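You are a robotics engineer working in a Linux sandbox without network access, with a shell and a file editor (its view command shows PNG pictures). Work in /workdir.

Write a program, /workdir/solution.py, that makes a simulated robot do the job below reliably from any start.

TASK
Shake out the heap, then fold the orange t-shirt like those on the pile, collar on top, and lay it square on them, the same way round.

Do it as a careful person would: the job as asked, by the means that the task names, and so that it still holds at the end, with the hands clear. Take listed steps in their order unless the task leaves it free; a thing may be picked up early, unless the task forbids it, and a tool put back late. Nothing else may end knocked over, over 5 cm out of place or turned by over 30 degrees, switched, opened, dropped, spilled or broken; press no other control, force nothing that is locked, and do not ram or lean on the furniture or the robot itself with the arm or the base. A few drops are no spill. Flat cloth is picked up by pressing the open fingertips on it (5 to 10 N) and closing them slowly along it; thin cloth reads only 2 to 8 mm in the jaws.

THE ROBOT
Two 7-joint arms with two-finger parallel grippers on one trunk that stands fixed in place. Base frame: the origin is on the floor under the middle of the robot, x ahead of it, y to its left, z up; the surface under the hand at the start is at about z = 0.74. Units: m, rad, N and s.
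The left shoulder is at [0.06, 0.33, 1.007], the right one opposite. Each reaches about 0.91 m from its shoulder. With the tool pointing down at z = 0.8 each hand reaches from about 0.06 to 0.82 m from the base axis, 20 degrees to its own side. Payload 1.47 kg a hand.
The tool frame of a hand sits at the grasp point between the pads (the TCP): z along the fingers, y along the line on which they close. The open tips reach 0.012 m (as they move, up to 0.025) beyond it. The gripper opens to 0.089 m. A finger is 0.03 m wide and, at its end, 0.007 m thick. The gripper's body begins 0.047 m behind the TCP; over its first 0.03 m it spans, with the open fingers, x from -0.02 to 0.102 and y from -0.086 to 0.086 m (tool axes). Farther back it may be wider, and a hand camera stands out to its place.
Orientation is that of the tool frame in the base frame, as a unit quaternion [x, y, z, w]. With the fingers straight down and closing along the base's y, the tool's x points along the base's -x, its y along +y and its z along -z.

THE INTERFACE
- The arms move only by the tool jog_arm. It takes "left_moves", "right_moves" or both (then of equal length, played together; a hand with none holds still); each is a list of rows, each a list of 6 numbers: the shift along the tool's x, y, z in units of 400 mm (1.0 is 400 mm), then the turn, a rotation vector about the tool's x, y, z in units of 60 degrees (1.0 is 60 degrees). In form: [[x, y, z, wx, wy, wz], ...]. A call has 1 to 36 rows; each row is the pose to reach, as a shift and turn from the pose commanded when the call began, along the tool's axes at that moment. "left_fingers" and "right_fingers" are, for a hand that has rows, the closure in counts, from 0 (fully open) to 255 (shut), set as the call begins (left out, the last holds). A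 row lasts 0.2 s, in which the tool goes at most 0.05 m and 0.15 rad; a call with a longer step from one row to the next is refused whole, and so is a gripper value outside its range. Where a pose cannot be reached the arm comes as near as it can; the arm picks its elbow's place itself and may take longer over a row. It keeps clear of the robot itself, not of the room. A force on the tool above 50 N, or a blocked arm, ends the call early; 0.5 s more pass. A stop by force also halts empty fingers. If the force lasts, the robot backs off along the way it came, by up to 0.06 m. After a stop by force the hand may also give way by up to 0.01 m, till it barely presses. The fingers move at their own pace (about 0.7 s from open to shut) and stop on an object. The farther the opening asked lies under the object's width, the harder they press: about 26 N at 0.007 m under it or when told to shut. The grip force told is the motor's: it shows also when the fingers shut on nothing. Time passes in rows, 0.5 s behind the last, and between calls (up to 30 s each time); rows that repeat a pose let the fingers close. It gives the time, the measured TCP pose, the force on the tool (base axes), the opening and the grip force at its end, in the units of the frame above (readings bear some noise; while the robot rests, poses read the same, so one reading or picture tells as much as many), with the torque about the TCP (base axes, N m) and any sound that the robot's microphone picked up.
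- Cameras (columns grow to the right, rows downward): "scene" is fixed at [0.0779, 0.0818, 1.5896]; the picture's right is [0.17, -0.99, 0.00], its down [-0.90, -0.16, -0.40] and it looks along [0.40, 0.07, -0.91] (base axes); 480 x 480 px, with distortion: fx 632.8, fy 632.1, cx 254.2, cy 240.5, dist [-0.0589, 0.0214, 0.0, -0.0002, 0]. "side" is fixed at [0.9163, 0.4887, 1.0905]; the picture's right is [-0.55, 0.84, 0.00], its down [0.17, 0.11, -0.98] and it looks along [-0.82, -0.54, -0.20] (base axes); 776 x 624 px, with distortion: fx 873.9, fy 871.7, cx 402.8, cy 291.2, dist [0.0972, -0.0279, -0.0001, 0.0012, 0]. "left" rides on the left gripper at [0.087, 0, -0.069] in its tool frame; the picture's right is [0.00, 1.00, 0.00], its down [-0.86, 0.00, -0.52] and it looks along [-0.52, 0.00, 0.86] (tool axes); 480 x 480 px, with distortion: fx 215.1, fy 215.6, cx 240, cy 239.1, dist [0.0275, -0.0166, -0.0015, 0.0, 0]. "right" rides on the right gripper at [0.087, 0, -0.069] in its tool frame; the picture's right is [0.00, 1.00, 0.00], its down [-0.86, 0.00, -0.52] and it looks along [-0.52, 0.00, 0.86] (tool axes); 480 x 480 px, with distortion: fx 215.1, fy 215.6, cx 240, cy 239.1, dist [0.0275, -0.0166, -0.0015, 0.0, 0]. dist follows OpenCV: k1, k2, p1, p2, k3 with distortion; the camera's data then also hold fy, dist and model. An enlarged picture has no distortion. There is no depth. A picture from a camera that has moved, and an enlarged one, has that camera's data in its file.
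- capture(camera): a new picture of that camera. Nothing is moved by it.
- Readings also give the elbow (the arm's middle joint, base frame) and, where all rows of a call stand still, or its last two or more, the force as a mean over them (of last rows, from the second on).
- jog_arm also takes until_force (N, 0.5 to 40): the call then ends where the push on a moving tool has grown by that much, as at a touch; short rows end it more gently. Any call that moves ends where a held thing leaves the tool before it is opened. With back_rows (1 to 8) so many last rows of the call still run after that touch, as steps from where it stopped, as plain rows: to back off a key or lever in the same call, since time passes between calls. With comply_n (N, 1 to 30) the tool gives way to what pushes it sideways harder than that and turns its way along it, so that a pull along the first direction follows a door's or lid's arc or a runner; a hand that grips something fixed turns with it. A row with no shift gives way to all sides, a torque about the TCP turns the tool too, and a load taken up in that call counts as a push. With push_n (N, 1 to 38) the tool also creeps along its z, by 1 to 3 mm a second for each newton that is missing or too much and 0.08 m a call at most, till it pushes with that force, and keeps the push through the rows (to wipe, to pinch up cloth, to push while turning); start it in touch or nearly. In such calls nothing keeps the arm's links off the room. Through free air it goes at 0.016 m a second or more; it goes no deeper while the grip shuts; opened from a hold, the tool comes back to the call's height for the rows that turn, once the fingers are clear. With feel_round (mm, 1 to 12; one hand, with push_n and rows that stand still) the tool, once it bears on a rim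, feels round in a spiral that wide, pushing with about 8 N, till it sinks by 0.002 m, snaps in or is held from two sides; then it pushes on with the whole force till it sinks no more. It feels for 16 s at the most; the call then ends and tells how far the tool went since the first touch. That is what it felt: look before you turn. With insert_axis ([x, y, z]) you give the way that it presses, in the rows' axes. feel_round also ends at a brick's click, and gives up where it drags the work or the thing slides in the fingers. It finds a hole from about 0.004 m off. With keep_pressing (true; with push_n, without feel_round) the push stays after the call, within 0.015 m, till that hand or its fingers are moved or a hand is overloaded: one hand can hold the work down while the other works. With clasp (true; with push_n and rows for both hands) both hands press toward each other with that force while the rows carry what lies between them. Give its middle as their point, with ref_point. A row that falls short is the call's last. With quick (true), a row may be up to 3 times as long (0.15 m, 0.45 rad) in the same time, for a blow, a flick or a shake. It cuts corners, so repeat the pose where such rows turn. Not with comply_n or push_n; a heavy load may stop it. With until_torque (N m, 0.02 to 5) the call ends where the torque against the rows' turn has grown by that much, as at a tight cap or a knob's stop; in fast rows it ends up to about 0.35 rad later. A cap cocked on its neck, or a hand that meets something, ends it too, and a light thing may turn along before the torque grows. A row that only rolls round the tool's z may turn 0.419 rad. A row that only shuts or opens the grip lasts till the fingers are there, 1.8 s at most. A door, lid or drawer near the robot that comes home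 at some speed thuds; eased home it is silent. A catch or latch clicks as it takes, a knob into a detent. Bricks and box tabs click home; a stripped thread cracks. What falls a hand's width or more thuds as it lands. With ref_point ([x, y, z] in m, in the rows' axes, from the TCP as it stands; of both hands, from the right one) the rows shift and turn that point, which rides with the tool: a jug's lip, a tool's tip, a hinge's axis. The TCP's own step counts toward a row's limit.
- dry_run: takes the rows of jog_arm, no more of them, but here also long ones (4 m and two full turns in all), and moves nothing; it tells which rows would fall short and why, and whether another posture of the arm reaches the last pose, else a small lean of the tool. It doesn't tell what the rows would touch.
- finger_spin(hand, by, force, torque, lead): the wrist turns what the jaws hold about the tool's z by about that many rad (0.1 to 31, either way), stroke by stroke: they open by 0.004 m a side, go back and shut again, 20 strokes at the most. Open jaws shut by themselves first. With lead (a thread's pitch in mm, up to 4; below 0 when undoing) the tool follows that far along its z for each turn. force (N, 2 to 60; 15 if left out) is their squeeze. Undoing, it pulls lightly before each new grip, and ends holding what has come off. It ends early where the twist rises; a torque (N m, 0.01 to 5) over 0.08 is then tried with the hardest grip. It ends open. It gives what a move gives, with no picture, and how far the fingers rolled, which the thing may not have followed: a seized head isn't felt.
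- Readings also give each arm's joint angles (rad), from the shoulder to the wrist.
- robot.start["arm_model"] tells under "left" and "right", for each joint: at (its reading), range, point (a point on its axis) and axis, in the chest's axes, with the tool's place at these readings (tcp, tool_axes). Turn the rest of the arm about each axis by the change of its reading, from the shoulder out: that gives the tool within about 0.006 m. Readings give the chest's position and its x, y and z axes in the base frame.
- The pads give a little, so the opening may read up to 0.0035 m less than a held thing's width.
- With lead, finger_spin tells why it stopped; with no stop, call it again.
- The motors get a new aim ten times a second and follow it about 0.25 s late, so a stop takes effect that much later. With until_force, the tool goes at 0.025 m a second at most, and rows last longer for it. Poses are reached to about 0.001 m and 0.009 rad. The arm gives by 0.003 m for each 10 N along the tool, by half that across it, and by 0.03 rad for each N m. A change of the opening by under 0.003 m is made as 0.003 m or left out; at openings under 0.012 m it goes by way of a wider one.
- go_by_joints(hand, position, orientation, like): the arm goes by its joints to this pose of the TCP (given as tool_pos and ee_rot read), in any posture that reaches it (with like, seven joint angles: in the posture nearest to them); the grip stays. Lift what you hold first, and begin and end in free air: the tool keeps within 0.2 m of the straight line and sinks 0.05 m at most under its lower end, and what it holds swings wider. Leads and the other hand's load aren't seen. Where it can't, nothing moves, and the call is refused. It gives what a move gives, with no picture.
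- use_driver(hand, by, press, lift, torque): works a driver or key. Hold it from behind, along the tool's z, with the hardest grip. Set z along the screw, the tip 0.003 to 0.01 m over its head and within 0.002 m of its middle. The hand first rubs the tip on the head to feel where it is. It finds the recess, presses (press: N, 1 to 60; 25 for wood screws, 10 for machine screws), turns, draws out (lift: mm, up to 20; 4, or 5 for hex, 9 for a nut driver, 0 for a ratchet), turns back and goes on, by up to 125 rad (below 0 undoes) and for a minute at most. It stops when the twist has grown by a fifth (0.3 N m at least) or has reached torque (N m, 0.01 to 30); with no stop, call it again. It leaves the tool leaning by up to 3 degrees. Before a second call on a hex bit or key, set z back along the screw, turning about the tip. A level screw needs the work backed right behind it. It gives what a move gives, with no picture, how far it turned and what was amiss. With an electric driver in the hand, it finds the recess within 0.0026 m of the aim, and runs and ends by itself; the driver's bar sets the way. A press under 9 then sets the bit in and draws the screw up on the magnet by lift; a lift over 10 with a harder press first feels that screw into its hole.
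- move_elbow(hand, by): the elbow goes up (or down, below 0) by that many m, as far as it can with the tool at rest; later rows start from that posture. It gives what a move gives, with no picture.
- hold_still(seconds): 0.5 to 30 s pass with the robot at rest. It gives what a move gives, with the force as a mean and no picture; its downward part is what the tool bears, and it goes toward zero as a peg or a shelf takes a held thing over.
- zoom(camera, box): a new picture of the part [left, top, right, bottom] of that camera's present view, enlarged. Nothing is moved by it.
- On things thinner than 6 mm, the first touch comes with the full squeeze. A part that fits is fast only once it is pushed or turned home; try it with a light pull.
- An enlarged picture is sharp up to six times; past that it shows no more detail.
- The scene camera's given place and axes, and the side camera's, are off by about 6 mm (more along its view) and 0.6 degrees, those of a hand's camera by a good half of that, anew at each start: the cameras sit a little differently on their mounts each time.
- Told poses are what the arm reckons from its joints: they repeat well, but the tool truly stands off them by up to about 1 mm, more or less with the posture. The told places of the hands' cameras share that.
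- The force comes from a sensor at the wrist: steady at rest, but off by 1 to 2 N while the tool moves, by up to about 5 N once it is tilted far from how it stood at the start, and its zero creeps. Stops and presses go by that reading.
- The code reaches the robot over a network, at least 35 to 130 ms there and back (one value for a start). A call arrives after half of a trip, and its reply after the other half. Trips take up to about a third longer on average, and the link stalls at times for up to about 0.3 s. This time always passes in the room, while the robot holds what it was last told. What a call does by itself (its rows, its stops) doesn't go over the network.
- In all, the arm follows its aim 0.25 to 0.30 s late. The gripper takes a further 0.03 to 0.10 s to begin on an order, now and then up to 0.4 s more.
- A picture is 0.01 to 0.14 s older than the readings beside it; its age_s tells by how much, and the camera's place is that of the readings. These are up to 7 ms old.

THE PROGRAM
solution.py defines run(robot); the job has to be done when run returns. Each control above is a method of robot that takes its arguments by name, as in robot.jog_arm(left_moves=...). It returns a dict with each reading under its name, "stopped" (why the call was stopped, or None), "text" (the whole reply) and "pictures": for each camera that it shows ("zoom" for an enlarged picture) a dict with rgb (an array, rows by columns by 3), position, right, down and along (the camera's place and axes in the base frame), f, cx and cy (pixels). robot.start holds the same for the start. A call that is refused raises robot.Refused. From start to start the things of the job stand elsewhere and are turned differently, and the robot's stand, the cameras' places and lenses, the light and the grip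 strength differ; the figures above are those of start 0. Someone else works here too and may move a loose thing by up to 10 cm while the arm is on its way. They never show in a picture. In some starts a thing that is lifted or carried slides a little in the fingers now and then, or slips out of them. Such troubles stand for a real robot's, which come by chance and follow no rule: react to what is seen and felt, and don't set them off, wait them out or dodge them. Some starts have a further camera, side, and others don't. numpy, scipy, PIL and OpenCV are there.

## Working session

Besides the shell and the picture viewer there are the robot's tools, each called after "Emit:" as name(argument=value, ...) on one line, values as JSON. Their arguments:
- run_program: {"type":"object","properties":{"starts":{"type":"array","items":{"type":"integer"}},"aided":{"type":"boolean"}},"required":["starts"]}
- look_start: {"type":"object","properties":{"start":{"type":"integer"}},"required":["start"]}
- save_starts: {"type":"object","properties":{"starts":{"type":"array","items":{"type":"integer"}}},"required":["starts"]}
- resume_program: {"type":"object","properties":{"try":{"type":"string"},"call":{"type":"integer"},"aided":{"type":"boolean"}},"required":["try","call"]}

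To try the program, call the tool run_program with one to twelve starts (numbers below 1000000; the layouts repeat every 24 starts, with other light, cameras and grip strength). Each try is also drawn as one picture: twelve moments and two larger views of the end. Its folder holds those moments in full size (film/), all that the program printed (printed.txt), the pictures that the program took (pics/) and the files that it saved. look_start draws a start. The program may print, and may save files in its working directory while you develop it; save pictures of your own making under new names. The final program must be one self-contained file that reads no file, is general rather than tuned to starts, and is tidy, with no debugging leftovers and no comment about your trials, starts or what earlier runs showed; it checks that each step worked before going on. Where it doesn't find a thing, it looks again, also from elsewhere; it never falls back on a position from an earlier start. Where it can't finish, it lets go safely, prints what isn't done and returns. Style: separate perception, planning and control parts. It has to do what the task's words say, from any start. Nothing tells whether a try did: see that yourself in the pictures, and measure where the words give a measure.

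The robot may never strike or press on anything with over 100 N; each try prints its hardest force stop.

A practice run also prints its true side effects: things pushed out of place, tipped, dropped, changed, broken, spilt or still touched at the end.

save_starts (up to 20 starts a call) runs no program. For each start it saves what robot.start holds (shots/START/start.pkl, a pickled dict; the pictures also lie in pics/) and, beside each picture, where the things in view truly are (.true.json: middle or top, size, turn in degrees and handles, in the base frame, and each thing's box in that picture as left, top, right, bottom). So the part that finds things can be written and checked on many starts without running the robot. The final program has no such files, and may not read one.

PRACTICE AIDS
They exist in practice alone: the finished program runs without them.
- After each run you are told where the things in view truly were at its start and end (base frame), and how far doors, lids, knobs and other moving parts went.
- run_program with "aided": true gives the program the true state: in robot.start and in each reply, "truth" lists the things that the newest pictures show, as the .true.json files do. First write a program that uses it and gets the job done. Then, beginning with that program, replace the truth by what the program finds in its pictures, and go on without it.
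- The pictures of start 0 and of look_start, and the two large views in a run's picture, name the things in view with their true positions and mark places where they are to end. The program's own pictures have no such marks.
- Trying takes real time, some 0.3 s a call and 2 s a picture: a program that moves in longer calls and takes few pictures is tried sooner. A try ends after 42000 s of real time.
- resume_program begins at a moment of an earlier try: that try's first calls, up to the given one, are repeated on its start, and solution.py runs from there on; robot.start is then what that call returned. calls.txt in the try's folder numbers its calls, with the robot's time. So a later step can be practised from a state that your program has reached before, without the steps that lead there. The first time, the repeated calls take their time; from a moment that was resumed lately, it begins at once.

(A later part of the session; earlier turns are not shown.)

```bash
cd /workdir && wc -l dev/main.py && cat dev/main.py
```

```text
753 dev/main.py
"""Shake out a crumpled t-shirt, fold it like those on the pile and lay it on them.

The shirt is shaken out by its cuffs and then by its hem, and laid flat, face up, collar far.
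Each side is folded under. The strip is picked up across its middle and laid down doubled on
the pile. That takes both hands, so the pile's board is slid within their reach and back again.

A pose is [x, y, z, yaw, lean x, lean y]: the fingertips, the heading of the hand's camera side,
and the angle by which the fingers swing from straight down towards x and y.
"""
import math
from typing import NamedTuple

import cv2
import numpy as np
from scipy import ndimage
from scipy.spatial.transform import Rotation

HANDS = ("left", "right")
SIDE = {"left": 1, "right": -1}
OTHER = {"left": "right", "right": "left"}
SHOULDER = {hand: np.array([0.06, 0.33 * SIDE[hand], 1.007]) for hand in HANDS}
X, Y = np.eye(2)
TABLE_Z = 0.74
TIP = 0.024             # the shut fingertips beyond the TCP
OPEN = 0.089
BOARD_RIM = 0.018       # the board round the shirts of the pile


class Trouble(Exception):
    """A step did not work."""


class Slipped(Trouble):
    """A hand does not hold the cloth that it should."""


# ---------------------------------------------------------------- geometry

def unit(angle):
    return np.array([math.cos(angle), math.sin(angle)])


def perp(vector):
    return np.array([-vector[1], vector[0]])


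def heading(vector):
    return math.atan2(vector[1], vector[0])


def wrap(angle):
    return (angle + math.pi) % (2 * math.pi) - math.pi


def norm(vector):
    return float(np.linalg.norm(vector))


def turn(vector):
    return Rotation.from_rotvec(vector).as_matrix()


class Table(NamedTuple):
    """The x of the near edge and the y of the left edge."""
    near: float
    left: float


class Box(NamedTuple):
    """A level rectangle: its middle, the heading of its length, and its size."""
    centre: np.ndarray
    angle: float
    length: float = 0.0
    width: float = 0.0

    def at(self, along, across):
        return self.centre + along * unit(self.angle) + across * perp(unit(self.angle))

    def local(self, points):
        return (points - self.centre) @ np.column_stack([unit(self.angle), perp(unit(self.angle))])

    def corners(self, rim=0.0):
        return np.array([self.at(a * (self.length / 2 + rim), b * (self.width / 2 + rim))
                         for a in (1, -1) for b in (1, -1)])


def box_round(points, angle):
    frame = Box(np.zeros(2), angle)
    local = frame.local(points)
    low, high = local.min(0), local.max(0)
    return Box(frame.at(*(low + high) / 2), angle, *(high - low))


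# ---------------------------------------------------------------- perception

class TopView:
    """A picture redrawn from straight above on a level plane; rows run along x, columns along y."""

    def __init__(self, picture, low, high, height, cell=0.001):
        self.low, self.cell = np.array(low, float), cell
        self.x, self.y = np.meshgrid(*(np.arange(a, b, cell) for a, b in zip(low, high)), indexing="ij")
        rays = np.dstack([self.x, self.y, np.full(self.x.shape, TABLE_Z + height)]) - picture["position"]
        depth = np.maximum(rays @ picture["along"], 1e-3)
        col = (rays @ picture["right"] / depth * picture["f"] + picture["cx"]).astype("f4")
        row = (rays @ picture["down"] / depth * picture["f"] + picture["cy"]).astype("f4")
        rows, cols = picture["rgb"].shape[:2]
        self.seen = (col > 0) & (col < cols - 1) & (row > 0) & (row < rows - 1)
        smooth = cv2.GaussianBlur(picture["rgb"].astype("f4"), (0, 0), 0.8)
        self.rgb = cv2.remap(smooth, col, row, cv2.INTER_LINEAR)

    def cloth(self, table):
        """Where the view shows orange cloth. Sunlight bleaches it, and the floor is nearly as red."""
        r, g, b = self.rgb.transpose(2, 0, 1)
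        red = (r - g) / (r + g + b + 10)
        on_table = (self.x > table.near + 0.012) & (self.y < table.left - 0.018)
        sure = self.seen & on_table & (red > 0.1) & (r < 245)
        typical = np.median(red[sure]) if sure.sum() > 100 else 0.25
        bleached = (r > 246) & (r - b > 32)
        unlike_floor = (red > 0.6 * typical) & (r - g > 2.4 * (g - b))
        return self.seen & np.where(on_table, (red > 0.5 * typical) | bleached, unlike_floor)

    def blobs(self, table, least=0.008):
        """The filled patches of cloth of at least that area, largest first."""
        mask = ndimage.binary_closing(ndimage.binary_opening(self.cloth(table), iterations=2), iterations=2)
        labels, count = ndimage.label(ndimage.binary_fill_holes(mask))
        sizes = np.bincount(labels.ravel(), minlength=count + 1)[1:] * self.cell ** 2
        return [Blob(self, labels == k + 1) for k in np.argsort(-sizes) if sizes[k] >= least]


class Blob:
    """One patch of cloth: its points, its area and its outline, anticlockwise."""

    def __init__(self, view, mask):
        self.points = np.column_stack([view.x[mask], view.y[mask]])
        self.centre = self.points.mean(0)
        self.area = len(self.points) * view.cell ** 2
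        contours = cv2.findContours(mask.astype("u1"), cv2.RETR_EXTERNAL, cv2.CHAIN_APPROX_NONE)[0]
        self.outline = view.low + max(contours, key=len)[:, 0, ::-1] * view.cell

    def farthest(self, direction):
        return self.outline[(self.outline @ direction).argmax()]


def overview(pictures):
    """One wide top view, each half from the hand camera on that side."""
    left, view = (TopView(pictures[hand], (0.12, -1.0), (0.95, 0.75), 0.0, 0.003) for hand in HANDS)
    use = left.seen & ((view.y > 0.1) | ~view.seen)
    view.rgb[use] = left.rgb[use]
    view.seen |= use
    return view


def find_table(view):
    """The near left corner that best parts the grey top from the brown floor."""
    r, g, b = view.rgb.transpose(2, 0, 1)
    total = r + g + b + 10
    grey = ((g - b) / total < 0.018) & (total > 0.35 * np.median(total[view.seen]))
    not_cloth = r - g < 2.2 * (g - b) + 20
    score = np.where(grey, 1.0, -1.0) * (view.seen & not_cloth)
    inside = score[::-1].cumsum(0)[::-1].cumsum(1)
    corner = np.unravel_index(inside.argmax(), inside.shape)
    return Table(view.x[corner], view.y[corner])


def side_line(blob, box, side, start=-0.3, end=0.3):
    """Slope and offset, in the box's frame, of one long side between two parts of its length."""
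    along, across = box.local(blob.outline).T
    on_side = (along > start * box.length) & (along < end * box.length) & (across * side > 0)
    if on_side.sum() < 10:
        raise Trouble("the cloth has no straight side")
    return np.polyfit(along[on_side], across[on_side], 1)


def squared_box(blob, angle):
    """The box round the blob, turned from about that angle to lie along its long sides."""
    for _ in range(2):
        box = box_round(blob.outline, angle)
        angle += np.mean([side_line(blob, box, side)[0] for side in (1, -1)])
    return box_round(blob.outline, wrap(angle))


def folded_box(blob):
    """The box of a folded shirt, headed to its collar: the sloping shoulders leave that end emptier."""
    boxes = [box_round(blob.outline, angle) for angle in np.arange(0, math.pi, 0.02)]
    tightest = min((box for box in boxes if box.length >= box.width), key=lambda box: box.length * box.width)
    box = squared_box(blob, tightest.angle)
    along = box.local(blob.points)[:, 0] / box.length
    return box._replace(angle=wrap(box.angle + math.pi)) if (along > 0.43).sum() > (along < -0.43).sum() else box


def squareness(blob):
    size = cv2.minAreaRect(blob.outline.astype("f4"))[1]
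    return blob.area / (size[0] * size[1])


def loose_ends(blob):
    """The two corners of a heap that lie farthest apart, each with the heading of one of its edges."""
    hull = cv2.convexHull(blob.outline.astype("f4"))[:, 0].astype(float)
    apart = np.linalg.norm(hull[:, None] - hull, axis=2)
    ends = []
    for corner in hull[list(np.unravel_index(apart.argmax(), apart.shape))]:
        start = np.linalg.norm(blob.outline - corner, axis=1).argmin()
        edge = np.roll(blob.outline, -start - 1, axis=0)[::-1][4:35]
        ends.append((corner, heading(edge[15:].mean(0) - edge[:15].mean(0))))
    return ends


def find_hem(blob, facing):
    """The hem on that side of the cloth, as a flat box headed into the shirt; None if it isn't laid bare."""
    for _ in range(2):
        first, second = (blob.farthest(facing + side * perp(facing)) for side in (1, -1))
        facing = perp(second - first) / max(norm(second - first), 1e-6)
    hem = Box((first + second) / 2, heading(-facing), 0.0, norm(second - first))
    along, across = hem.local(blob.outline).T
    edge = (abs(across) < hem.width / 2 - 0.03) & (along < 0.08)
    sides = (along > 0.04) & (along < 0.10)
    straight = edge.any() and abs(along[edge]).max() < 0.025
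    square = sides.any() and abs(abs(across[sides]) - hem.width / 2).max() < 0.03
    return hem if hem.width > 0.2 and straight and square else None


def collar_point(blob, angle):
    """The middle of the collar, which is the end of the cloth in that direction."""
    frame = Box(np.zeros(2), angle)
    along, across = frame.local(blob.points).T
    top = along > along.max() - 0.022
    return frame.at(along.max(), (across[top].min() + across[top].max()) / 2)


def flat_shirt(blob):
    """The body of a shirt that lies flat with its collar far; None if it lies otherwise."""
    hem = find_hem(blob, -X)
    if hem is None:
        return None
    collar = collar_point(blob, hem.angle)
    body = Box((hem.centre + collar) / 2, heading(collar - hem.centre), norm(collar - hem.centre), hem.width)
    across = body.local(blob.outline)[:, 1]
    sleeves_out = min(across.max(), -across.min()) > 0.56 * body.width
    return body if sleeves_out and body.length > 1.25 * body.width else None


# ---------------------------------------------------------------- planning: the arms

def pose(xy, height, yaw, lean=(0, 0)):
    return np.array([xy[0], xy[1], TABLE_Z + height, yaw, lean[0], lean[1]], float)
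< truncated lines 272-485 >
    swing = goal.angle - pile.angle
    forward, sideways = Box(pile.centre, pile.angle + swing / 2).local(goal.centre)
    side = math.copysign(1, sideways)
    half = pile.width / 2 + BOARD_RIM
    offset = np.clip((0.15 ** 2 * swing - side * half * forward) / (side * max(abs(sideways), 0.01)), -0.06, 0.06)

    def make(part, clear=0.0, height=0.0):
        box = Box(pile.centre + (goal.centre - pile.centre) * part, pile.angle + swing * part)
        lean = -0.3 * perp(unit(box.angle)) * (side < 0)
        place = box.at(offset, -side * (half + 0.015 + clear))
        return pose(place, height - 0.008, box.angle - side * math.pi / 2, lean)
    while not in_reach("right", make(0, 0.02)) and offset > -0.06:
        offset -= 0.005
    return make


# ---------------------------------------------------------------- control

class Arms:
    """Moves the hands by fingertip poses, and pinches."""

    def __init__(self, robot):
        self.robot, self.reply = robot, robot.start
        self.at = {hand: self.measured(hand) for hand in HANDS}

    def force(self, hand):
        return np.array(self.reply[hand + "_force"])

    def gap(self, hand):
        return self.reply[hand + "_finger_gap"]

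    def joints(self, hand):
        return self.reply[hand + "_joint angles"]

    def measured(self, hand):
        """The hand's pose, its yaw counted in the turn that the wrist stands in."""
        axes = Rotation.from_quat(self.reply[hand + "_ee_rot"]).as_matrix()
        fingers = axes[:, 2]
        tip = np.array(self.reply[hand + "_tool_pos"]) + TIP * fingers
        lean = fingers[:2] / max(norm(fingers[:2]), 1e-9) * math.acos(min(1.0, -fingers[2]))
        yaw = heading(turn([-lean[1], lean[0], 0]) @ axes[:, 0])
        rough = heading(tip - SHOULDER[hand]) + SIDE[hand] * self.joints(hand)[6]
        return np.array([*tip, rough + wrap(yaw - rough), *lean])

    def rows(self, hand, path):
        origin, back = tcp(self.at[hand]), tool_axes(self.at[hand]).T
        shifts = [back @ (tcp(p) - origin) / 0.4 for p in path]
        turns = [Rotation.from_matrix(back @ tool_axes(p)).as_rotvec() / (math.pi / 3) for p in path]
        return np.hstack([shifts, turns]).tolist()

    def play(self, paths, opening=None, **options):
        """Runs paths of equal length, one pose a row."""
        for start in range(0, len(next(iter(paths.values()))), 36):
            part = {hand: path[start:start + 36] for hand, path in paths.items()}
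            call = {hand + "_moves": self.rows(hand, path) for hand, path in part.items()}
            if opening is not None:
                call.update({hand + "_fingers": round(255 * (1 - opening / OPEN)) for hand in part})
            self.reply = self.robot.jog_arm(**call, **options)
            stopped, short = self.reply["stopped"], "out of reach" in self.reply["text"]
            for hand, path in part.items():
                arrived = not (stopped or short) and norm((self.measured(hand) - path[-1])[:3]) < 0.008
                self.at[hand] = path[-1] if arrived else self.measured(hand)
            if stopped and "left the tool" in stopped:
                raise Slipped("the cloth slipped out of a hand")
            if short:
                raise Trouble("an arm could not reach")
            if stopped and "until_force" not in options:
                raise Trouble("an arm was stopped: " + stopped)
            if stopped:
                return

    def move(self, goals, opening=None, step=0.047, level=False, **options):
        """Takes the hands together through their poses, leaning them where the reach asks for it."""
        goals = {hand: np.atleast_2d(goal) for hand, goal in goals.items()}

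        def rows_between(a, b):
            shift = max(norm(tcp(a[hand]) - tcp(b[hand])) for hand in goals)
            swing = max(norm((a[hand] - b[hand])[3:]) for hand in goals)
            return max(shift / step, swing / 0.14)

        rows = [{hand: self.at[hand] for hand in goals}]
        last = rows[0]
        for k in range(max(map(len, goals.values()))):
            goal = {hand: path[min(k, len(path) - 1)] for hand, path in goals.items()}
            count = max(1, math.ceil(rows_between(last, goal)))
            for part in np.arange(1, count + 1) / count:
                old = rows[-1]
                new = {hand: reaching(hand, last[hand] + (goal[hand] - last[hand]) * part, level) for hand in goals}
                pieces = max(1, math.ceil(rows_between(old, new) / 1.04))
                rows += [{hand: old[hand] + (new[hand] - old[hand]) * (i + 1) / pieces for hand in goals}
                         for i in range(pieces)]
            last = goal
        self.play({hand: [row[hand] for row in rows[1:]] for hand in goals}, opening, **options)

    def grip(self, hands, opening, rows=1):
        self.play({hand: [self.at[hand]] * rows for hand in hands}, opening)

    def right_elbows(self, hands):
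        """Brings an elbow that has drifted sideways back above its arm, where it can't meet the other."""
        for hand in hands:
            if abs(self.joints(hand)[2]) > 0.6:
                p = self.at[hand]
                try:
                    self.reply = self.robot.go_by_joints(
                        hand=hand, position=tcp(p).tolist(), like=upright_posture(hand, p),
                        orientation=Rotation.from_matrix(tool_axes(p)).as_quat().tolist())
                except self.robot.Refused:
                    continue
                self.at[hand] = self.measured(hand)

    def pinch(self, grips, opening, above=0.07, thickness=0.0):
        """Presses the open fingertips on the cloth and shuts them along it."""
        def raised(p, height):
            return shifted(p, up=height + thickness + 0.013 * abs(tool_axes(p)[2, 0]) + (0.04 - opening) / 10)
        self.move({hand: reaching(hand, raised(p, above)) for hand, p in grips.items()}, opening)
        self.right_elbows(grips)
        free = {hand: self.force(hand)[2] for hand in grips}
        self.move({hand: [raised(p, 0.014), raised(p, 0.0)] for hand, p in grips.items()})
        for _ in range(4):
            press = {hand: self.force(hand)[2] - free[hand] for hand in grips}
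            wrong = [hand for hand in grips if not 2.8 < press[hand] < 12]
            if not wrong:
                break
            self.move({hand: shifted(self.at[hand], up=(press[hand] - 6) * 0.0004) for hand in wrong})
        self.grip(grips, 0.0, rows=2)
        if min(self.gap(hand) for hand in grips) < 0.0015:
            raise Slipped("a pinch caught no cloth")

    def pinch_in_line(self, grips, first, opening):
        """Pinches two places one behind the other: the near hand goes first and rolls out of the way."""
        second = OTHER[first]
        self.move({first: shifted(grips[first], SIDE[first] * 0.12 * Y, 0.2),
                   second: shifted(grips[second], SIDE[second] * 0.3 * Y - 0.12 * X, 0.2)})
        self.pinch({first: grips[first]}, opening)
        self.move({first: pose(grips[first], 0.012, grips[first][3], grips[first][4:] - SIDE[first] * 0.5 * Y)})
        self.pinch({second: grips[second]}, opening)

    def shake(self, tension, give):
        """Draws the cloth taut between the hands and shakes it. Returns half the way between them."""
        if (self.force("right") - self.force("left"))[1] / 2 < 0.6 * tension:
            self.move({hand: shifted(self.at[hand], SIDE[hand] * give * Y) for hand in HANDS}, until_force=tension)
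        self.play({hand: [reaching(hand, shifted(self.at[hand], up=up)) for up in (0.06, -0.03, 0.06, -0.03, 0.0)]
                   for hand in HANDS}, quick=True)
        return (self.at["left"][1] - self.at["right"][1]) / 2

    def picture(self, hand, box=(90, 0, 390, 300)):
        return self.robot.zoom(camera=hand, box=list(box))["pictures"]["zoom"]

    def look(self, place, height):
        """A picture from the right hand above the place, with the left hand out of the way."""
        goals = {"left": parked("left", place), "right": view_pose(place, height)}
        self.move({hand: [shifted(self.at[hand], up=max(0.0, TABLE_Z + 0.13 - self.at[hand][2])), goal]
                   for hand, goal in goals.items()})
        return self.picture("right")


# ---------------------------------------------------------------- the job

class Job:
    """The steps of the job, each checked in a picture."""

    def __init__(self, robot):
        self.arms = Arms(robot)
        self.table = self.pile = self.site = None
        self.top = 0.053

    def cloth_at(self, place, height=0.48, level=0.005):
        """The patch of cloth nearest to the place."""
        picture = self.arms.look(place, height)
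        blobs = TopView(picture, place - 0.33, place + 0.33, level).blobs(self.table)
        if not blobs:
            raise Trouble("the shirt is not to be seen")
        return min(blobs, key=lambda blob: norm(blob.centre - place))

    def survey(self):
        """Finds the table and the pile, and returns where the shirt lies."""
        self.arms.move({hand: view_pose(np.array([0.53, y]), 0.54) for hand, y in zip(HANDS, (0.25, -0.33))}, OPEN)
        view = overview({hand: self.arms.picture(hand, (0, 0, 480, 480)) for hand in HANDS})
        self.table = find_table(view)
        blobs = sorted(view.blobs(self.table)[:2], key=squareness)
        if len(blobs) < 2:
            raise Trouble("the heap and the pile are not both to be seen")
        self.see_pile(blobs[1].centre)
        self.site = plan_site(self.table, self.pile)
        return blobs[0].centre

    def see_pile(self, place):
        self.pile = folded_box(self.cloth_at(place, 0.40, self.top - 0.008))

    def shake_by_ends(self, heap):
        arms = self.arms
        grips = end_grips(loose_ends(heap))
        arms.move({hand: shifted(p, SIDE[hand] * 0.08 * Y, 0.23) for hand, p in grips.items()})
        arms.pinch(grips, 0.04, above=0.13)
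        middle = np.array([self.site.sideways[0] - 0.04, self.site.flat[1]])
        arms.move({hand: [shifted(arms.at[hand], up=0.08), hung_by_ends(hand, middle, 0.40, 0, 0.2)] for hand in HANDS})
        arms.move(sideways_lay(self.site, middle, arms.shake(2.5, 0.05)))
        arms.grip(HANDS, 0.03)
        arms.move({"left": [shifted(arms.at["left"], 0.04 * Y, 0.05), shifted(arms.at["left"], 0.25 * Y, 0.17)],
                   "right": [shifted(arms.at["right"], up=0.05), shifted(arms.at["right"], -0.1 * (X + Y), 0.2)]})
        return self.cloth_at(self.site.sideways - 0.13 * Y)

    def shake_by_hem(self, hem):
        arms = self.arms
        grips = hem_grips(hem)
        if hem.angle < -0.8:
            arms.pinch_in_line(grips, "right", 0.032)
        else:
            arms.move({hand: shifted(p, SIDE[hand] * 0.05 * Y, 0.2) for hand, p in grips.items()})
            arms.pinch(grips, 0.032)
        make, half = hung_by_hem(hem, grips), hem.width / 2 - 0.024
        start, middle = hem.at(0.12, 0), np.array([0.5, self.site.flat[1]])
        arms.move(both(make, *((start + (middle - start) * k, 0.18 + 0.3 * k, k, half) for k in np.linspace(0, 1, 5))))
        arms.move(flat_lay(self.site, make, arms.shake(1.5, 0.03)))
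        arms.grip(HANDS, 0.042)
        return self.cloth_at(self.site.flat + 0.2 * X)

    def fold_under(self, body, side, line, end):
        """Folds one side under along a line of the body; the fold ends that far inside of where it was."""
        arms = self.arms
        out = side * perp(unit(body.angle))
        grips, first = line_grips(body.at(0.032 - body.length / 2, line), body.at(body.length / 2 - 0.068, line))
        arms.pinch_in_line(grips, first, 0.04)
        arms.move(tuck_path(grips, first, out, end))
        for hand in (OTHER[first], first):
            lean = 0.45 if hand == first or side == SIDE[hand] else 0.0
            p = pose(grips[hand][:2] - out * (end - 0.002), 0.008 + 0.012 * lean, body.angle, grips[hand][4:] - out * lean)
            arms.move({hand: p})
            arms.grip([hand], 0.02)
            away = [] if hand == first else [shifted(grips[hand], SIDE[hand] * 0.3 * Y - 0.12 * X, 0.2)]
            arms.move({hand: [shifted(p, 0.035 * out, 0.008), shifted(p, 0.035 * out, 0.07), *away]})
        return self.cloth_at(body.centre - out * min(end, 0.0))

    def fold_sides(self, body):
        """Returns the strip that is left."""
        width = self.pile.width - NARROWER
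        blob = self.fold_under(body, 1, width / 2, min(0.0, body.centre[1] - self.site.strip))
        box = box_round(blob.outline, body.angle)
        box = box_round(blob.outline, body.angle + side_line(blob, box, 1, -0.4, 0.35)[0])
        blob = self.fold_under(box, -1, side_line(blob, box, 1, -0.4, 0.35)[1] - width, SECOND_END)
        return squared_box(blob, box.angle)

    def push_pile(self, goal):
        make = push_path(self.pile, goal)
        self.arms.move({"right": [make(0, 0.02, 0.2), make(0, 0.02)]}, OPEN, level=True)
        self.arms.move({"right": [make(part) for part in np.linspace(0, 1, 5)]}, step=0.025, level=True)
        self.arms.move({"right": [make(1, 0.02), make(1, 0.02, 0.14)]}, level=True)
        self.see_pile(goal.centre)

    def lay_on_pile(self, strip):
        arms = self.arms
        spine = -TOP_EXTRA
        grips = {hand: reaching(hand, across(strip, hand, spine, 0.0), level=True) for hand in HANDS}
        arms.move({hand: shifted(p, SIDE[hand] * 0.08 * Y, 0.2) for hand, p in grips.items()})
        arms.pinch(grips, HALF_OPEN, thickness=0.002)
        path = pile_lay(self.pile, self.top)
        arms.move({hand: [shifted(arms.at[hand], up=0.3), path[hand][0]] for hand in HANDS})
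        arms.move(path)
        arms.grip(HANDS, 0.025)
        back = -0.035 * unit(self.pile.angle)
        arms.move({hand: [shifted(arms.at[hand], back, 0.015), shifted(arms.at[hand], back + SIDE[hand] * 0.03 * Y, 0.1)]
                   for hand in HANDS})
        self.top += 0.02
        arms.look(self.pile.centre, 0.40)

    def do(self):
        heap = self.cloth_at(self.survey(), 0.33, 0.003)
        hem = find_hem(self.shake_by_ends(heap), Y)
        if hem is None:
            raise Trouble("the hem did not come free")
        blob = self.shake_by_hem(hem)
        body = flat_shirt(blob)
        if body is None and find_hem(blob, -X):
            body = flat_shirt(self.shake_by_hem(find_hem(blob, -X)))
        if body is None:
            raise Trouble("the shirt does not lie flat")
        strip = self.fold_sides(body)
        self.see_pile(self.pile.centre)
        home = self.pile
        if stretch_for(self.pile) > 0.79:
            self.push_pile(pile_stand(self.pile, strip))
        self.lay_on_pile(strip)
        if norm(self.pile.centre - home.centre) > 0.02:
            self.push_pile(home)


NARROWER, SECOND_END, TOP_EXTRA, HALF_OPEN = 0.008, 0.012, 0.006, 0.04


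def run(robot):
    try:
        Job(robot).do()
    except (Trouble, robot.Refused) as why:
        print("Not done:", why)
```

```bash
cd /workdir && cat dev/t2.py dev/fake.py mk.sh; ls dev runs
```

```text
import glob,sys,pickle
sys.path.insert(0,'/workdir/dev')
from main import *; from lay import LAY
for f in sorted(glob.glob('/workdir/runs/015_start*/heap.pkl')):
    n=int(f.split('start')[1].split('/')[0]); L=LAY[n]; p,t=pickle.load(open(f,'rb')); c=np.array(L['c']); T=Table(L['near'],L['left'])
    b=TopView(p,c-.33,c+.33,.003).blobs(T)[0]; g=end_grips(loose_ends(b))
    s2,s3=np.array(L['s2']),np.array(L['s3']); a=heading(s2-s3); u=unit(a); v=perp(u); F=Box(np.zeros(2),a)
    print(n,'L',np.round(F.local(g['left'][:2]-s2-v*.005),3),round(math.degrees(g['left'][3]-a)+74),'R',np.round(F.local(g['right'][:2]-s3+u*.01-v*.011),3),round(math.degrees(g['right'][3]-a)-142),np.round([g[h][4] for h in HANDS],2))
for n in (13,16,14,6):
    L=LAY[n]; T=Table(L['near'],L['left'])
    for s in (1,2):
        p,t=pickle.load(open(f'/workdir/runs/010_start{n}/s{s}.pkl','rb')); t=t[0]; c=np.array(t['centre'][:2]); b=TopView(p,c-.33,c+.33,.005).blobs(T)[0]
        h=find_hem(b,X); oc=np.array(t['own_corners'])[:2,:2]
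        print(n,s,h and (np.round(h.centre-oc.mean(0),3),round(h.angle,2),round(h.width,3)),round(norm(oc[0]-oc[1]),3),np.round(collar_point(b,h.angle)-t['neck'][:2],3) if s==2 and h else '',round(b.area,3))
"""kinematic stand-in for the robot: catches python errors and over-long rows"""
import sys,pickle,json,glob,numpy as np,math,os
from scipy.spatial.transform import Rotation as Rot
class Refused(Exception): pass
class Fake:
    Refused=Refused
    def __init__(s,n):
        s.n=n
        s.start=pickle.load(open(f'/workdir/shots/{n}/start.pkl','rb')); s.st=dict(s.start); s.st['text']=''
        T={}
        for f in glob.glob(f'/workdir/shots/{n}/pics/*.true.json'):
            for x in json.load(open(f))['things']: T[(x['name'],x['centre'][2])]=x
        sys.path.insert(0,'/workdir/dev'); from lay import LAY; l=LAY[n%24]
        if not any(k[0]=='pile board' for k in T): T['b']=dict(name='pile board',centre=[*l['pile'],.746],yaw=math.degrees(l['pyaw'])-90)
        s.start['truth']=s.st['truth']=list(T.values())
    def jog_arm(s,**k):
        n=0
        for h in ('left','right'):
            if h+'_moves' not in k: continue
            r=np.array(k[h+'_moves']); n=len(r); assert 1<=n<=36
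            q=3 if k.get('quick') else 1
            d=np.linalg.norm(np.diff(np.vstack([np.zeros(3),r[:,:3]*.4]),axis=0),axis=1); assert d.max()<=.05*q,d
            Rs=Rot.from_rotvec(np.vstack([np.zeros(3),r[:,3:]*math.pi/3])); a=(Rs[:-1].inv()*Rs[1:]).magnitude(); assert a.max()<=max(.15*q,.419 if d.max()<1e-6 else 0),a
            R=Rot.from_quat(s.st[h+'_ee_rot']); s.st[h+'_tool_pos']=(np.array(s.st[h+'_tool_pos'])+R.apply(r[-1,:3]*.4)).tolist(); s.st[h+'_ee_rot']=(R*Rs[-1]).as_quat().tolist()
            if h+'_fingers' in k: s.st[h+'_finger_gap']=max(.003,.089*(1-k[h+'_fingers']/255))
            s.st[h+'_force']=[0,0,6 if s.st[h+'_tool_pos'][2]<.775 else 0]
        s.st['t']+=n*.2+.6
        return dict(s.st)
    def go_by_joints(s,hand,position,orientation,like=None):
        s.st[hand+'_tool_pos']=position; s.st[hand+'_ee_rot']=orientation; return dict(s.st)
    def capture(s,camera): return dict(s.st,pictures=s.start['pictures'])
    def zoom(s,camera,box): d=dict(s.st); d['pictures']={'zoom':pickle.load(open(glob.glob(f'/workdir/runs/01[23]_start{s.n}')[0]+f'/w{camera}.pkl','rb'))[0]}; return d
    def __getattr__(s,n): return lambda **k: dict(s.st)
if __name__=='__main__':
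    os.makedirs('/tmp/f',exist_ok=True); os.chdir('/tmp/f'); sys.path.insert(0,'/workdir'); import solution
    for n in sys.argv[1:]:
        open('log.txt','w'); f=Fake(int(n)); solution.run(f); print(n,'ok',round(f.st['t']),*[l.strip() for l in open('log.txt') if l.startswith(('push','travel','TROUBLE'))])
#!/bin/bash
cat dev/c3.py dev/lay.py "$@" > solution.py; python3 -m py_compile solution.py
dev:
air.py
base.py
c2.py
c3.py
ctl.py
e1.py
e2.py
e3.py
e4.py
e5.py
e6.py
e7.py
fake.py
geo.py
hz.py
lay.py
lg.sh
main.py
mont.py
ov.py
p1.py
pk.py
r10.py
r11.py
r12.py
sheet.py
sv.py
t1.py
t2.py

runs:
003_start0
004_start0
004_start2
004_start22
004_start7
005_start0
005_start13
005_start14
005_start16
005_start4
005_start7
005_start8
005_start9
006_start0
006_start1
006_start14
006_start18
006_start19
006_start22
006_start4
006_start7
006_start9
007_start0
007_start13
007_start14
007_start19
007_start22
007_start4
007_start6
007_start7
007_start9
009_start115
009_start139
009_start19
009_start43
009_start67
009_start91
010_start0
010_start13
010_start14
010_start16
010_start19
010_start22
010_start4
010_start43
010_start6
010_start67
010_start7
010_start9
011_start14
012_start0
012_start1
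012_start10
012_start11
012_start2
012_start3
012_start4
012_start5
012_start6
012_start7
012_start8
012_start9
013_start12
013_start13
013_start14
013_start15
013_start16
013_start17
013_start18
013_start19
013_start20
013_start21
013_start22
013_start23
014_start0
014_start1
014_start11
014_start14
014_start15
014_start2
014_start20
014_start21
014_start22
014_start4
014_start5
014_start8
015_start0
015_start1
015_start11
015_start14
015_start2
015_start21
015_start22
015_start4
015_start5
015_start8
```

```bash
cd /workdir && sed -n 248,470p dev/main.py
```

```text
def shifted(p, by=(0, 0), up=0.0):
    return p + [by[0], by[1], up, 0, 0, 0]


def tool_axes(p):
    return turn([p[5], -p[4], 0]) @ turn([0, 0, p[3]]) @ np.diag([1.0, -1.0, -1.0])


def tcp(p):
    return p[:3] - TIP * tool_axes(p)[:, 2]


def wrist(hand, p):
    """The wrist's centre, from the shoulder."""
    fingers = tool_axes(p)[:, 2]
    flange = p[:3] - (0.247 + TIP) * fingers - SHOULDER[hand]
    outward = flange - (flange @ fingers) * fingers
    return flange - 0.076 * outward / max(norm(outward), 1e-6)


def in_reach(hand, p):
    return norm(wrist(hand, p)) <= 0.632


def span(hand, xy):
    return norm(xy - SHOULDER[hand][:2])


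def reaching(hand, p, level=False):
    """The pose with the least added lean that the arm reaches; level keeps both fingertips equally high."""
    limit = 0.622 if level else 0.63
    if norm(wrist(hand, p)) <= limit:
        return p
    out = p[:2] - SHOULDER[hand][:2]
    way = unit(p[3]) * np.sign(unit(p[3]) @ out) if level else out / norm(out)
    leans = np.arange(0, 0.91 if p[2] < TABLE_Z + 0.12 else 1.31, 0.1)
    spans = np.minimum.accumulate([norm(wrist(hand, p + [0, 0, 0, 0, *way * k])) for k in leans])
    lean = np.interp(-limit, -spans, leans) if spans[-1] < limit else leans[spans.argmin()]
    return p + [0, 0, 0, 0, *way * lean]


def upright_posture(hand, p):
    """Joint angles near those that reach the pose with the elbow straight above the arm."""
    upper, fore = 0.2977, 0.3512
    w = wrist(hand, p)
    far = min(norm(w), upper + fore - 1e-4)
    bend = math.pi - math.acos((upper ** 2 + fore ** 2 - far ** 2) / (2 * upper * fore))
    rise = math.asin(w[2] / norm(w)) + math.acos((upper ** 2 + far ** 2 - fore ** 2) / (2 * upper * far))
    return [-SIDE[hand] * heading(w), 1.394 - rise, 0, bend + 0.4, 0, 1.2, SIDE[hand] * (p[3] - heading(w))]


def touch_pose(xy, yaw, hand):
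    return reaching(hand, pose(xy, 0, yaw), level=True)


def view_pose(xy, height):
    """Puts the hand's camera about that high above the place."""
    return pose(xy - X * (0.03 + 0.145 * height), height - 0.09, 0, 0.28 * X)


def parked(hand, xy):
    """Out of the other hand's way while that is over the place."""
    return pose([max(0.42, xy[0] - 0.15), xy[1] + SIDE[hand] * 0.42], 0.3, 0, 0.1 * X)


def both(make, *waypoints):
    return {hand: [make(hand, *point) for point in waypoints] for hand in HANDS}


# ---------------------------------------------------------------- planning: the shirt

class Site(NamedTuple):
    """Where on the free part of the table the shirt is worked."""
    sideways: np.ndarray    # the hem's middle after the first shake
    flat: np.ndarray        # the hem's middle after the second
    strip: float            # the y of the middle line once the sides are folded


def plan_site(table, pile):
    board = pile.corners(BOARD_RIM)[:, 1].max()
    sideways = [max(table.near + 0.215, 0.54), min(max(-0.02, board + 0.33), table.left - 0.055)]
    flat = [max(table.near + 0.035, 0.30), min(max(0.0, board + 0.25), table.left - 0.185)]
    return Site(np.array(sideways), np.array(flat), min(table.left - 0.11, max(board + 0.14, 0.0)))


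def end_grips(ends):
    """Pinches along the edges at a heap's two ends. The right hand's camera faces the robot."""
    ends = sorted(ends, key=lambda end: -end[0] @ (X + Y))
    grips = {}
    for hand, (corner, edge), facing in zip(HANDS, ends, (-0.5, 2.6)):
        place = corner + 0.022 * unit(edge) - END_INSET[hand] * perp(unit(edge))
        yaw = facing + wrap(2 * (edge + math.pi / 2 - facing)) / 2
        grips[hand] = touch_pose(place, yaw, hand)
    return grips


END_INSET = {"left": 0.012, "right": 0.005}


def hung_by_ends(hand, middle, height, turned, half):
    """The hands side by side at turned 0; at 1 the right is far, and the left near and rolled aside."""
    place = middle + SIDE[hand] * half * unit(math.pi / 2 * (1 + turned))
    lean = 0.3 * X * (1 - turned) - (hand == "left") * 0.55 * Y * turned
    return pose(place, height, 0.2 if hand == "left" else 2.5 - 0.4 * turned, lean)


def sideways_lay(site, middle, half):
    """Turns the hanging shirt by a quarter and lays it to the right, which leaves its hem bare on the left."""
    start = site.sideways + 0.03 * Y
    turning = [(middle + (start - middle) * k, 0.40 - 0.05 * k, k, half) for k in np.linspace(0.2, 1, 5)]
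    return both(hung_by_ends, *turning, (start, 0.33, 1, half), (start - 0.23 * Y, 0.10, 1, half),
                (start - 0.26 * Y, 0.05, 1, half))


def hem_grips(hem):
    """Pinches at the hem's corners. A hand that reaches far turns so that it can lean."""
    grips = {}
    for hand in HANDS:
        place = hem.at(0.026, SIDE[hand] * (hem.width / 2 - 0.022))
        yaw = hem.angle + math.pi / 2
        if span(hand, place) > 0.72:
            yaw += np.clip(heading(place - SHOULDER[hand][:2]) - yaw, -0.5, 0.5)
        grips[hand] = touch_pose(place, yaw, hand)
    return grips


def hung_by_hem(hem, grips):
    """Makes the poses of the hands on the hem as it turns from how it lay (0) to square (1)."""
    def make(hand, middle, height, turned, half):
        angle = hem.angle * (1 - turned)
        aside = (hand == "right") * 0.5 * Y * abs(math.sin(angle))
        lean = 0.5 * X * turned * (height > 0.2) + aside
        return pose(middle + SIDE[hand] * half * perp(unit(angle)), height, grips[hand][3] + angle - hem.angle, lean)
    return make


def flat_lay(site, make, half):
    """Lays the shirt towards the robot. It pleats unless the hands travel its whole length."""
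    end, y = site.flat
    aside = max(abs(y + SIDE[hand] * half - SHOULDER[hand][1]) for hand in HANDS)
    start = min(end + 0.46, SHOULDER["left"][0] + math.sqrt(0.85 ** 2 - aside ** 2))
    path = ((start, 0.47), (start, 0.43), (end + 0.6 * (start - end), 0.27), (end + 0.04, 0.05), (end, 0.012))
    return both(make, *((np.array([x, y]), height, 1, half) for x, height in path))


def line_grips(near, far):
    """Pinches at the two ends of a fold line, and the hand that takes the near one."""
    def shared(first):
        return {first: touch_pose(near, heading(far - near), first),
                OTHER[first]: touch_pose(far, heading(far - near), OTHER[first])}
    first = "left" if far[1] > 0 else "right"
    grips = shared(first)
    if norm(grips[OTHER[first]][4:]) > 0.5 or not all(in_reach(hand, grips[hand]) for hand in HANDS):
        first = OTHER[first]
    return shared(first), first


def tuck_path(grips, first, out, end):
    """Lifts the fold line in over the shirt till the flap hangs free, and lays it back on the flap."""
    along = unit(grips[first][3])

    def make(hand, inward, height):
        place = grips[hand][:2] - out * inward + along * (-0.002 if hand == first else 0.002)
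        return pose(place, height, grips[hand][3], grips[hand][4:] - (hand == first) * SIDE[hand] * 0.5 * perp(along))
    return both(make, (0.02, 0.06), (0.08, 0.13), (0.15, 0.16), (0.115, 0.13), (0.05, 0.065),
                (max(end, 0) + 0.008, 0.024), (end, 0.02))


HALF_SPAN = 0.073       # half the way between the hands on the shirt's middle; any closer and they meet


def across(box, hand, along, height, lean=0.0, spread=0.0):
    """One of two hands side by side across the box, their cameras outward."""
    outward = SIDE[hand] * perp(unit(box.angle))
    place = box.at(along, SIDE[hand] * (HALF_SPAN + spread))
    return pose(place, height, box.angle + SIDE[hand] * math.pi / 2, lean * unit(box.angle) - 0.12 * outward)


def pile_lay(pile, top):
    """Draws the doubled shirt onto the pile from the collar's end."""
    def make(hand, along, height, lean):
        return across(pile, hand, along, top + height, lean, 0.002)
    end = pile.length / 2
    return both(make, (end + 0.012, 0.25, 0.3), (end + 0.012, 0.215, 0.3), (0.05, 0.15, 0.2),
                (0.04 - end, 0.04, 0.22), (SPINE - end, 0.022, 0.22))


SPINE = 0.008


# ---------------------------------------------------------------- planning: the pile

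def stretch_for(pile):
    """How far the left arm has to reach to lay a shirt on the pile."""
    return span("left", pile.at(pile.length / 2 + 0.012, HALF_SPAN))


def pile_stand(pile, strip):
    """The nearest place for the pile, clear of the strip, at which both hands reach it."""
    goal = pile._replace(angle=max(pile.angle, min(pile.angle + 0.3, 0.0)))
    room = strip.corners()[:, 1].min() - 0.02 - goal.corners(BOARD_RIM)[:, 1].max()
    for part in np.linspace(0.1, 1, 19):
        goal = goal._replace(centre=pile.centre + Y * room * part)
        if stretch_for(goal) < 0.77:
            return goal
    while stretch_for(goal) > 0.785 and pile.centre[0] - goal.centre[0] < 0.33 * room:
        goal = goal._replace(centre=goal.centre - 0.005 * X)
    return goal


def push_path(pile, goal):
    """Makes the poses of two open fingers that push the board's side, on the line of the push."""
    swing = goal.angle - pile.angle
    forward, sideways = Box(pile.centre, pile.angle + swing / 2).local(goal.centre)
    side = math.copysign(1, sideways)
    half = pile.width / 2 + BOARD_RIM
    offset = np.clip((0.15 ** 2 * swing - side * half * forward) / (side * max(abs(sideways), 0.01)), -0.06, 0.06)

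    def make(part, clear=0.0, height=0.0):
        box = Box(pile.centre + (goal.centre - pile.centre) * part, pile.angle + swing * part)
        lean = -0.3 * perp(unit(box.angle)) * (side < 0)
        place = box.at(offset, -side * (half + 0.015 + clear))
        return pose(place, height - 0.008, box.angle - side * math.pi / 2, lean)
```

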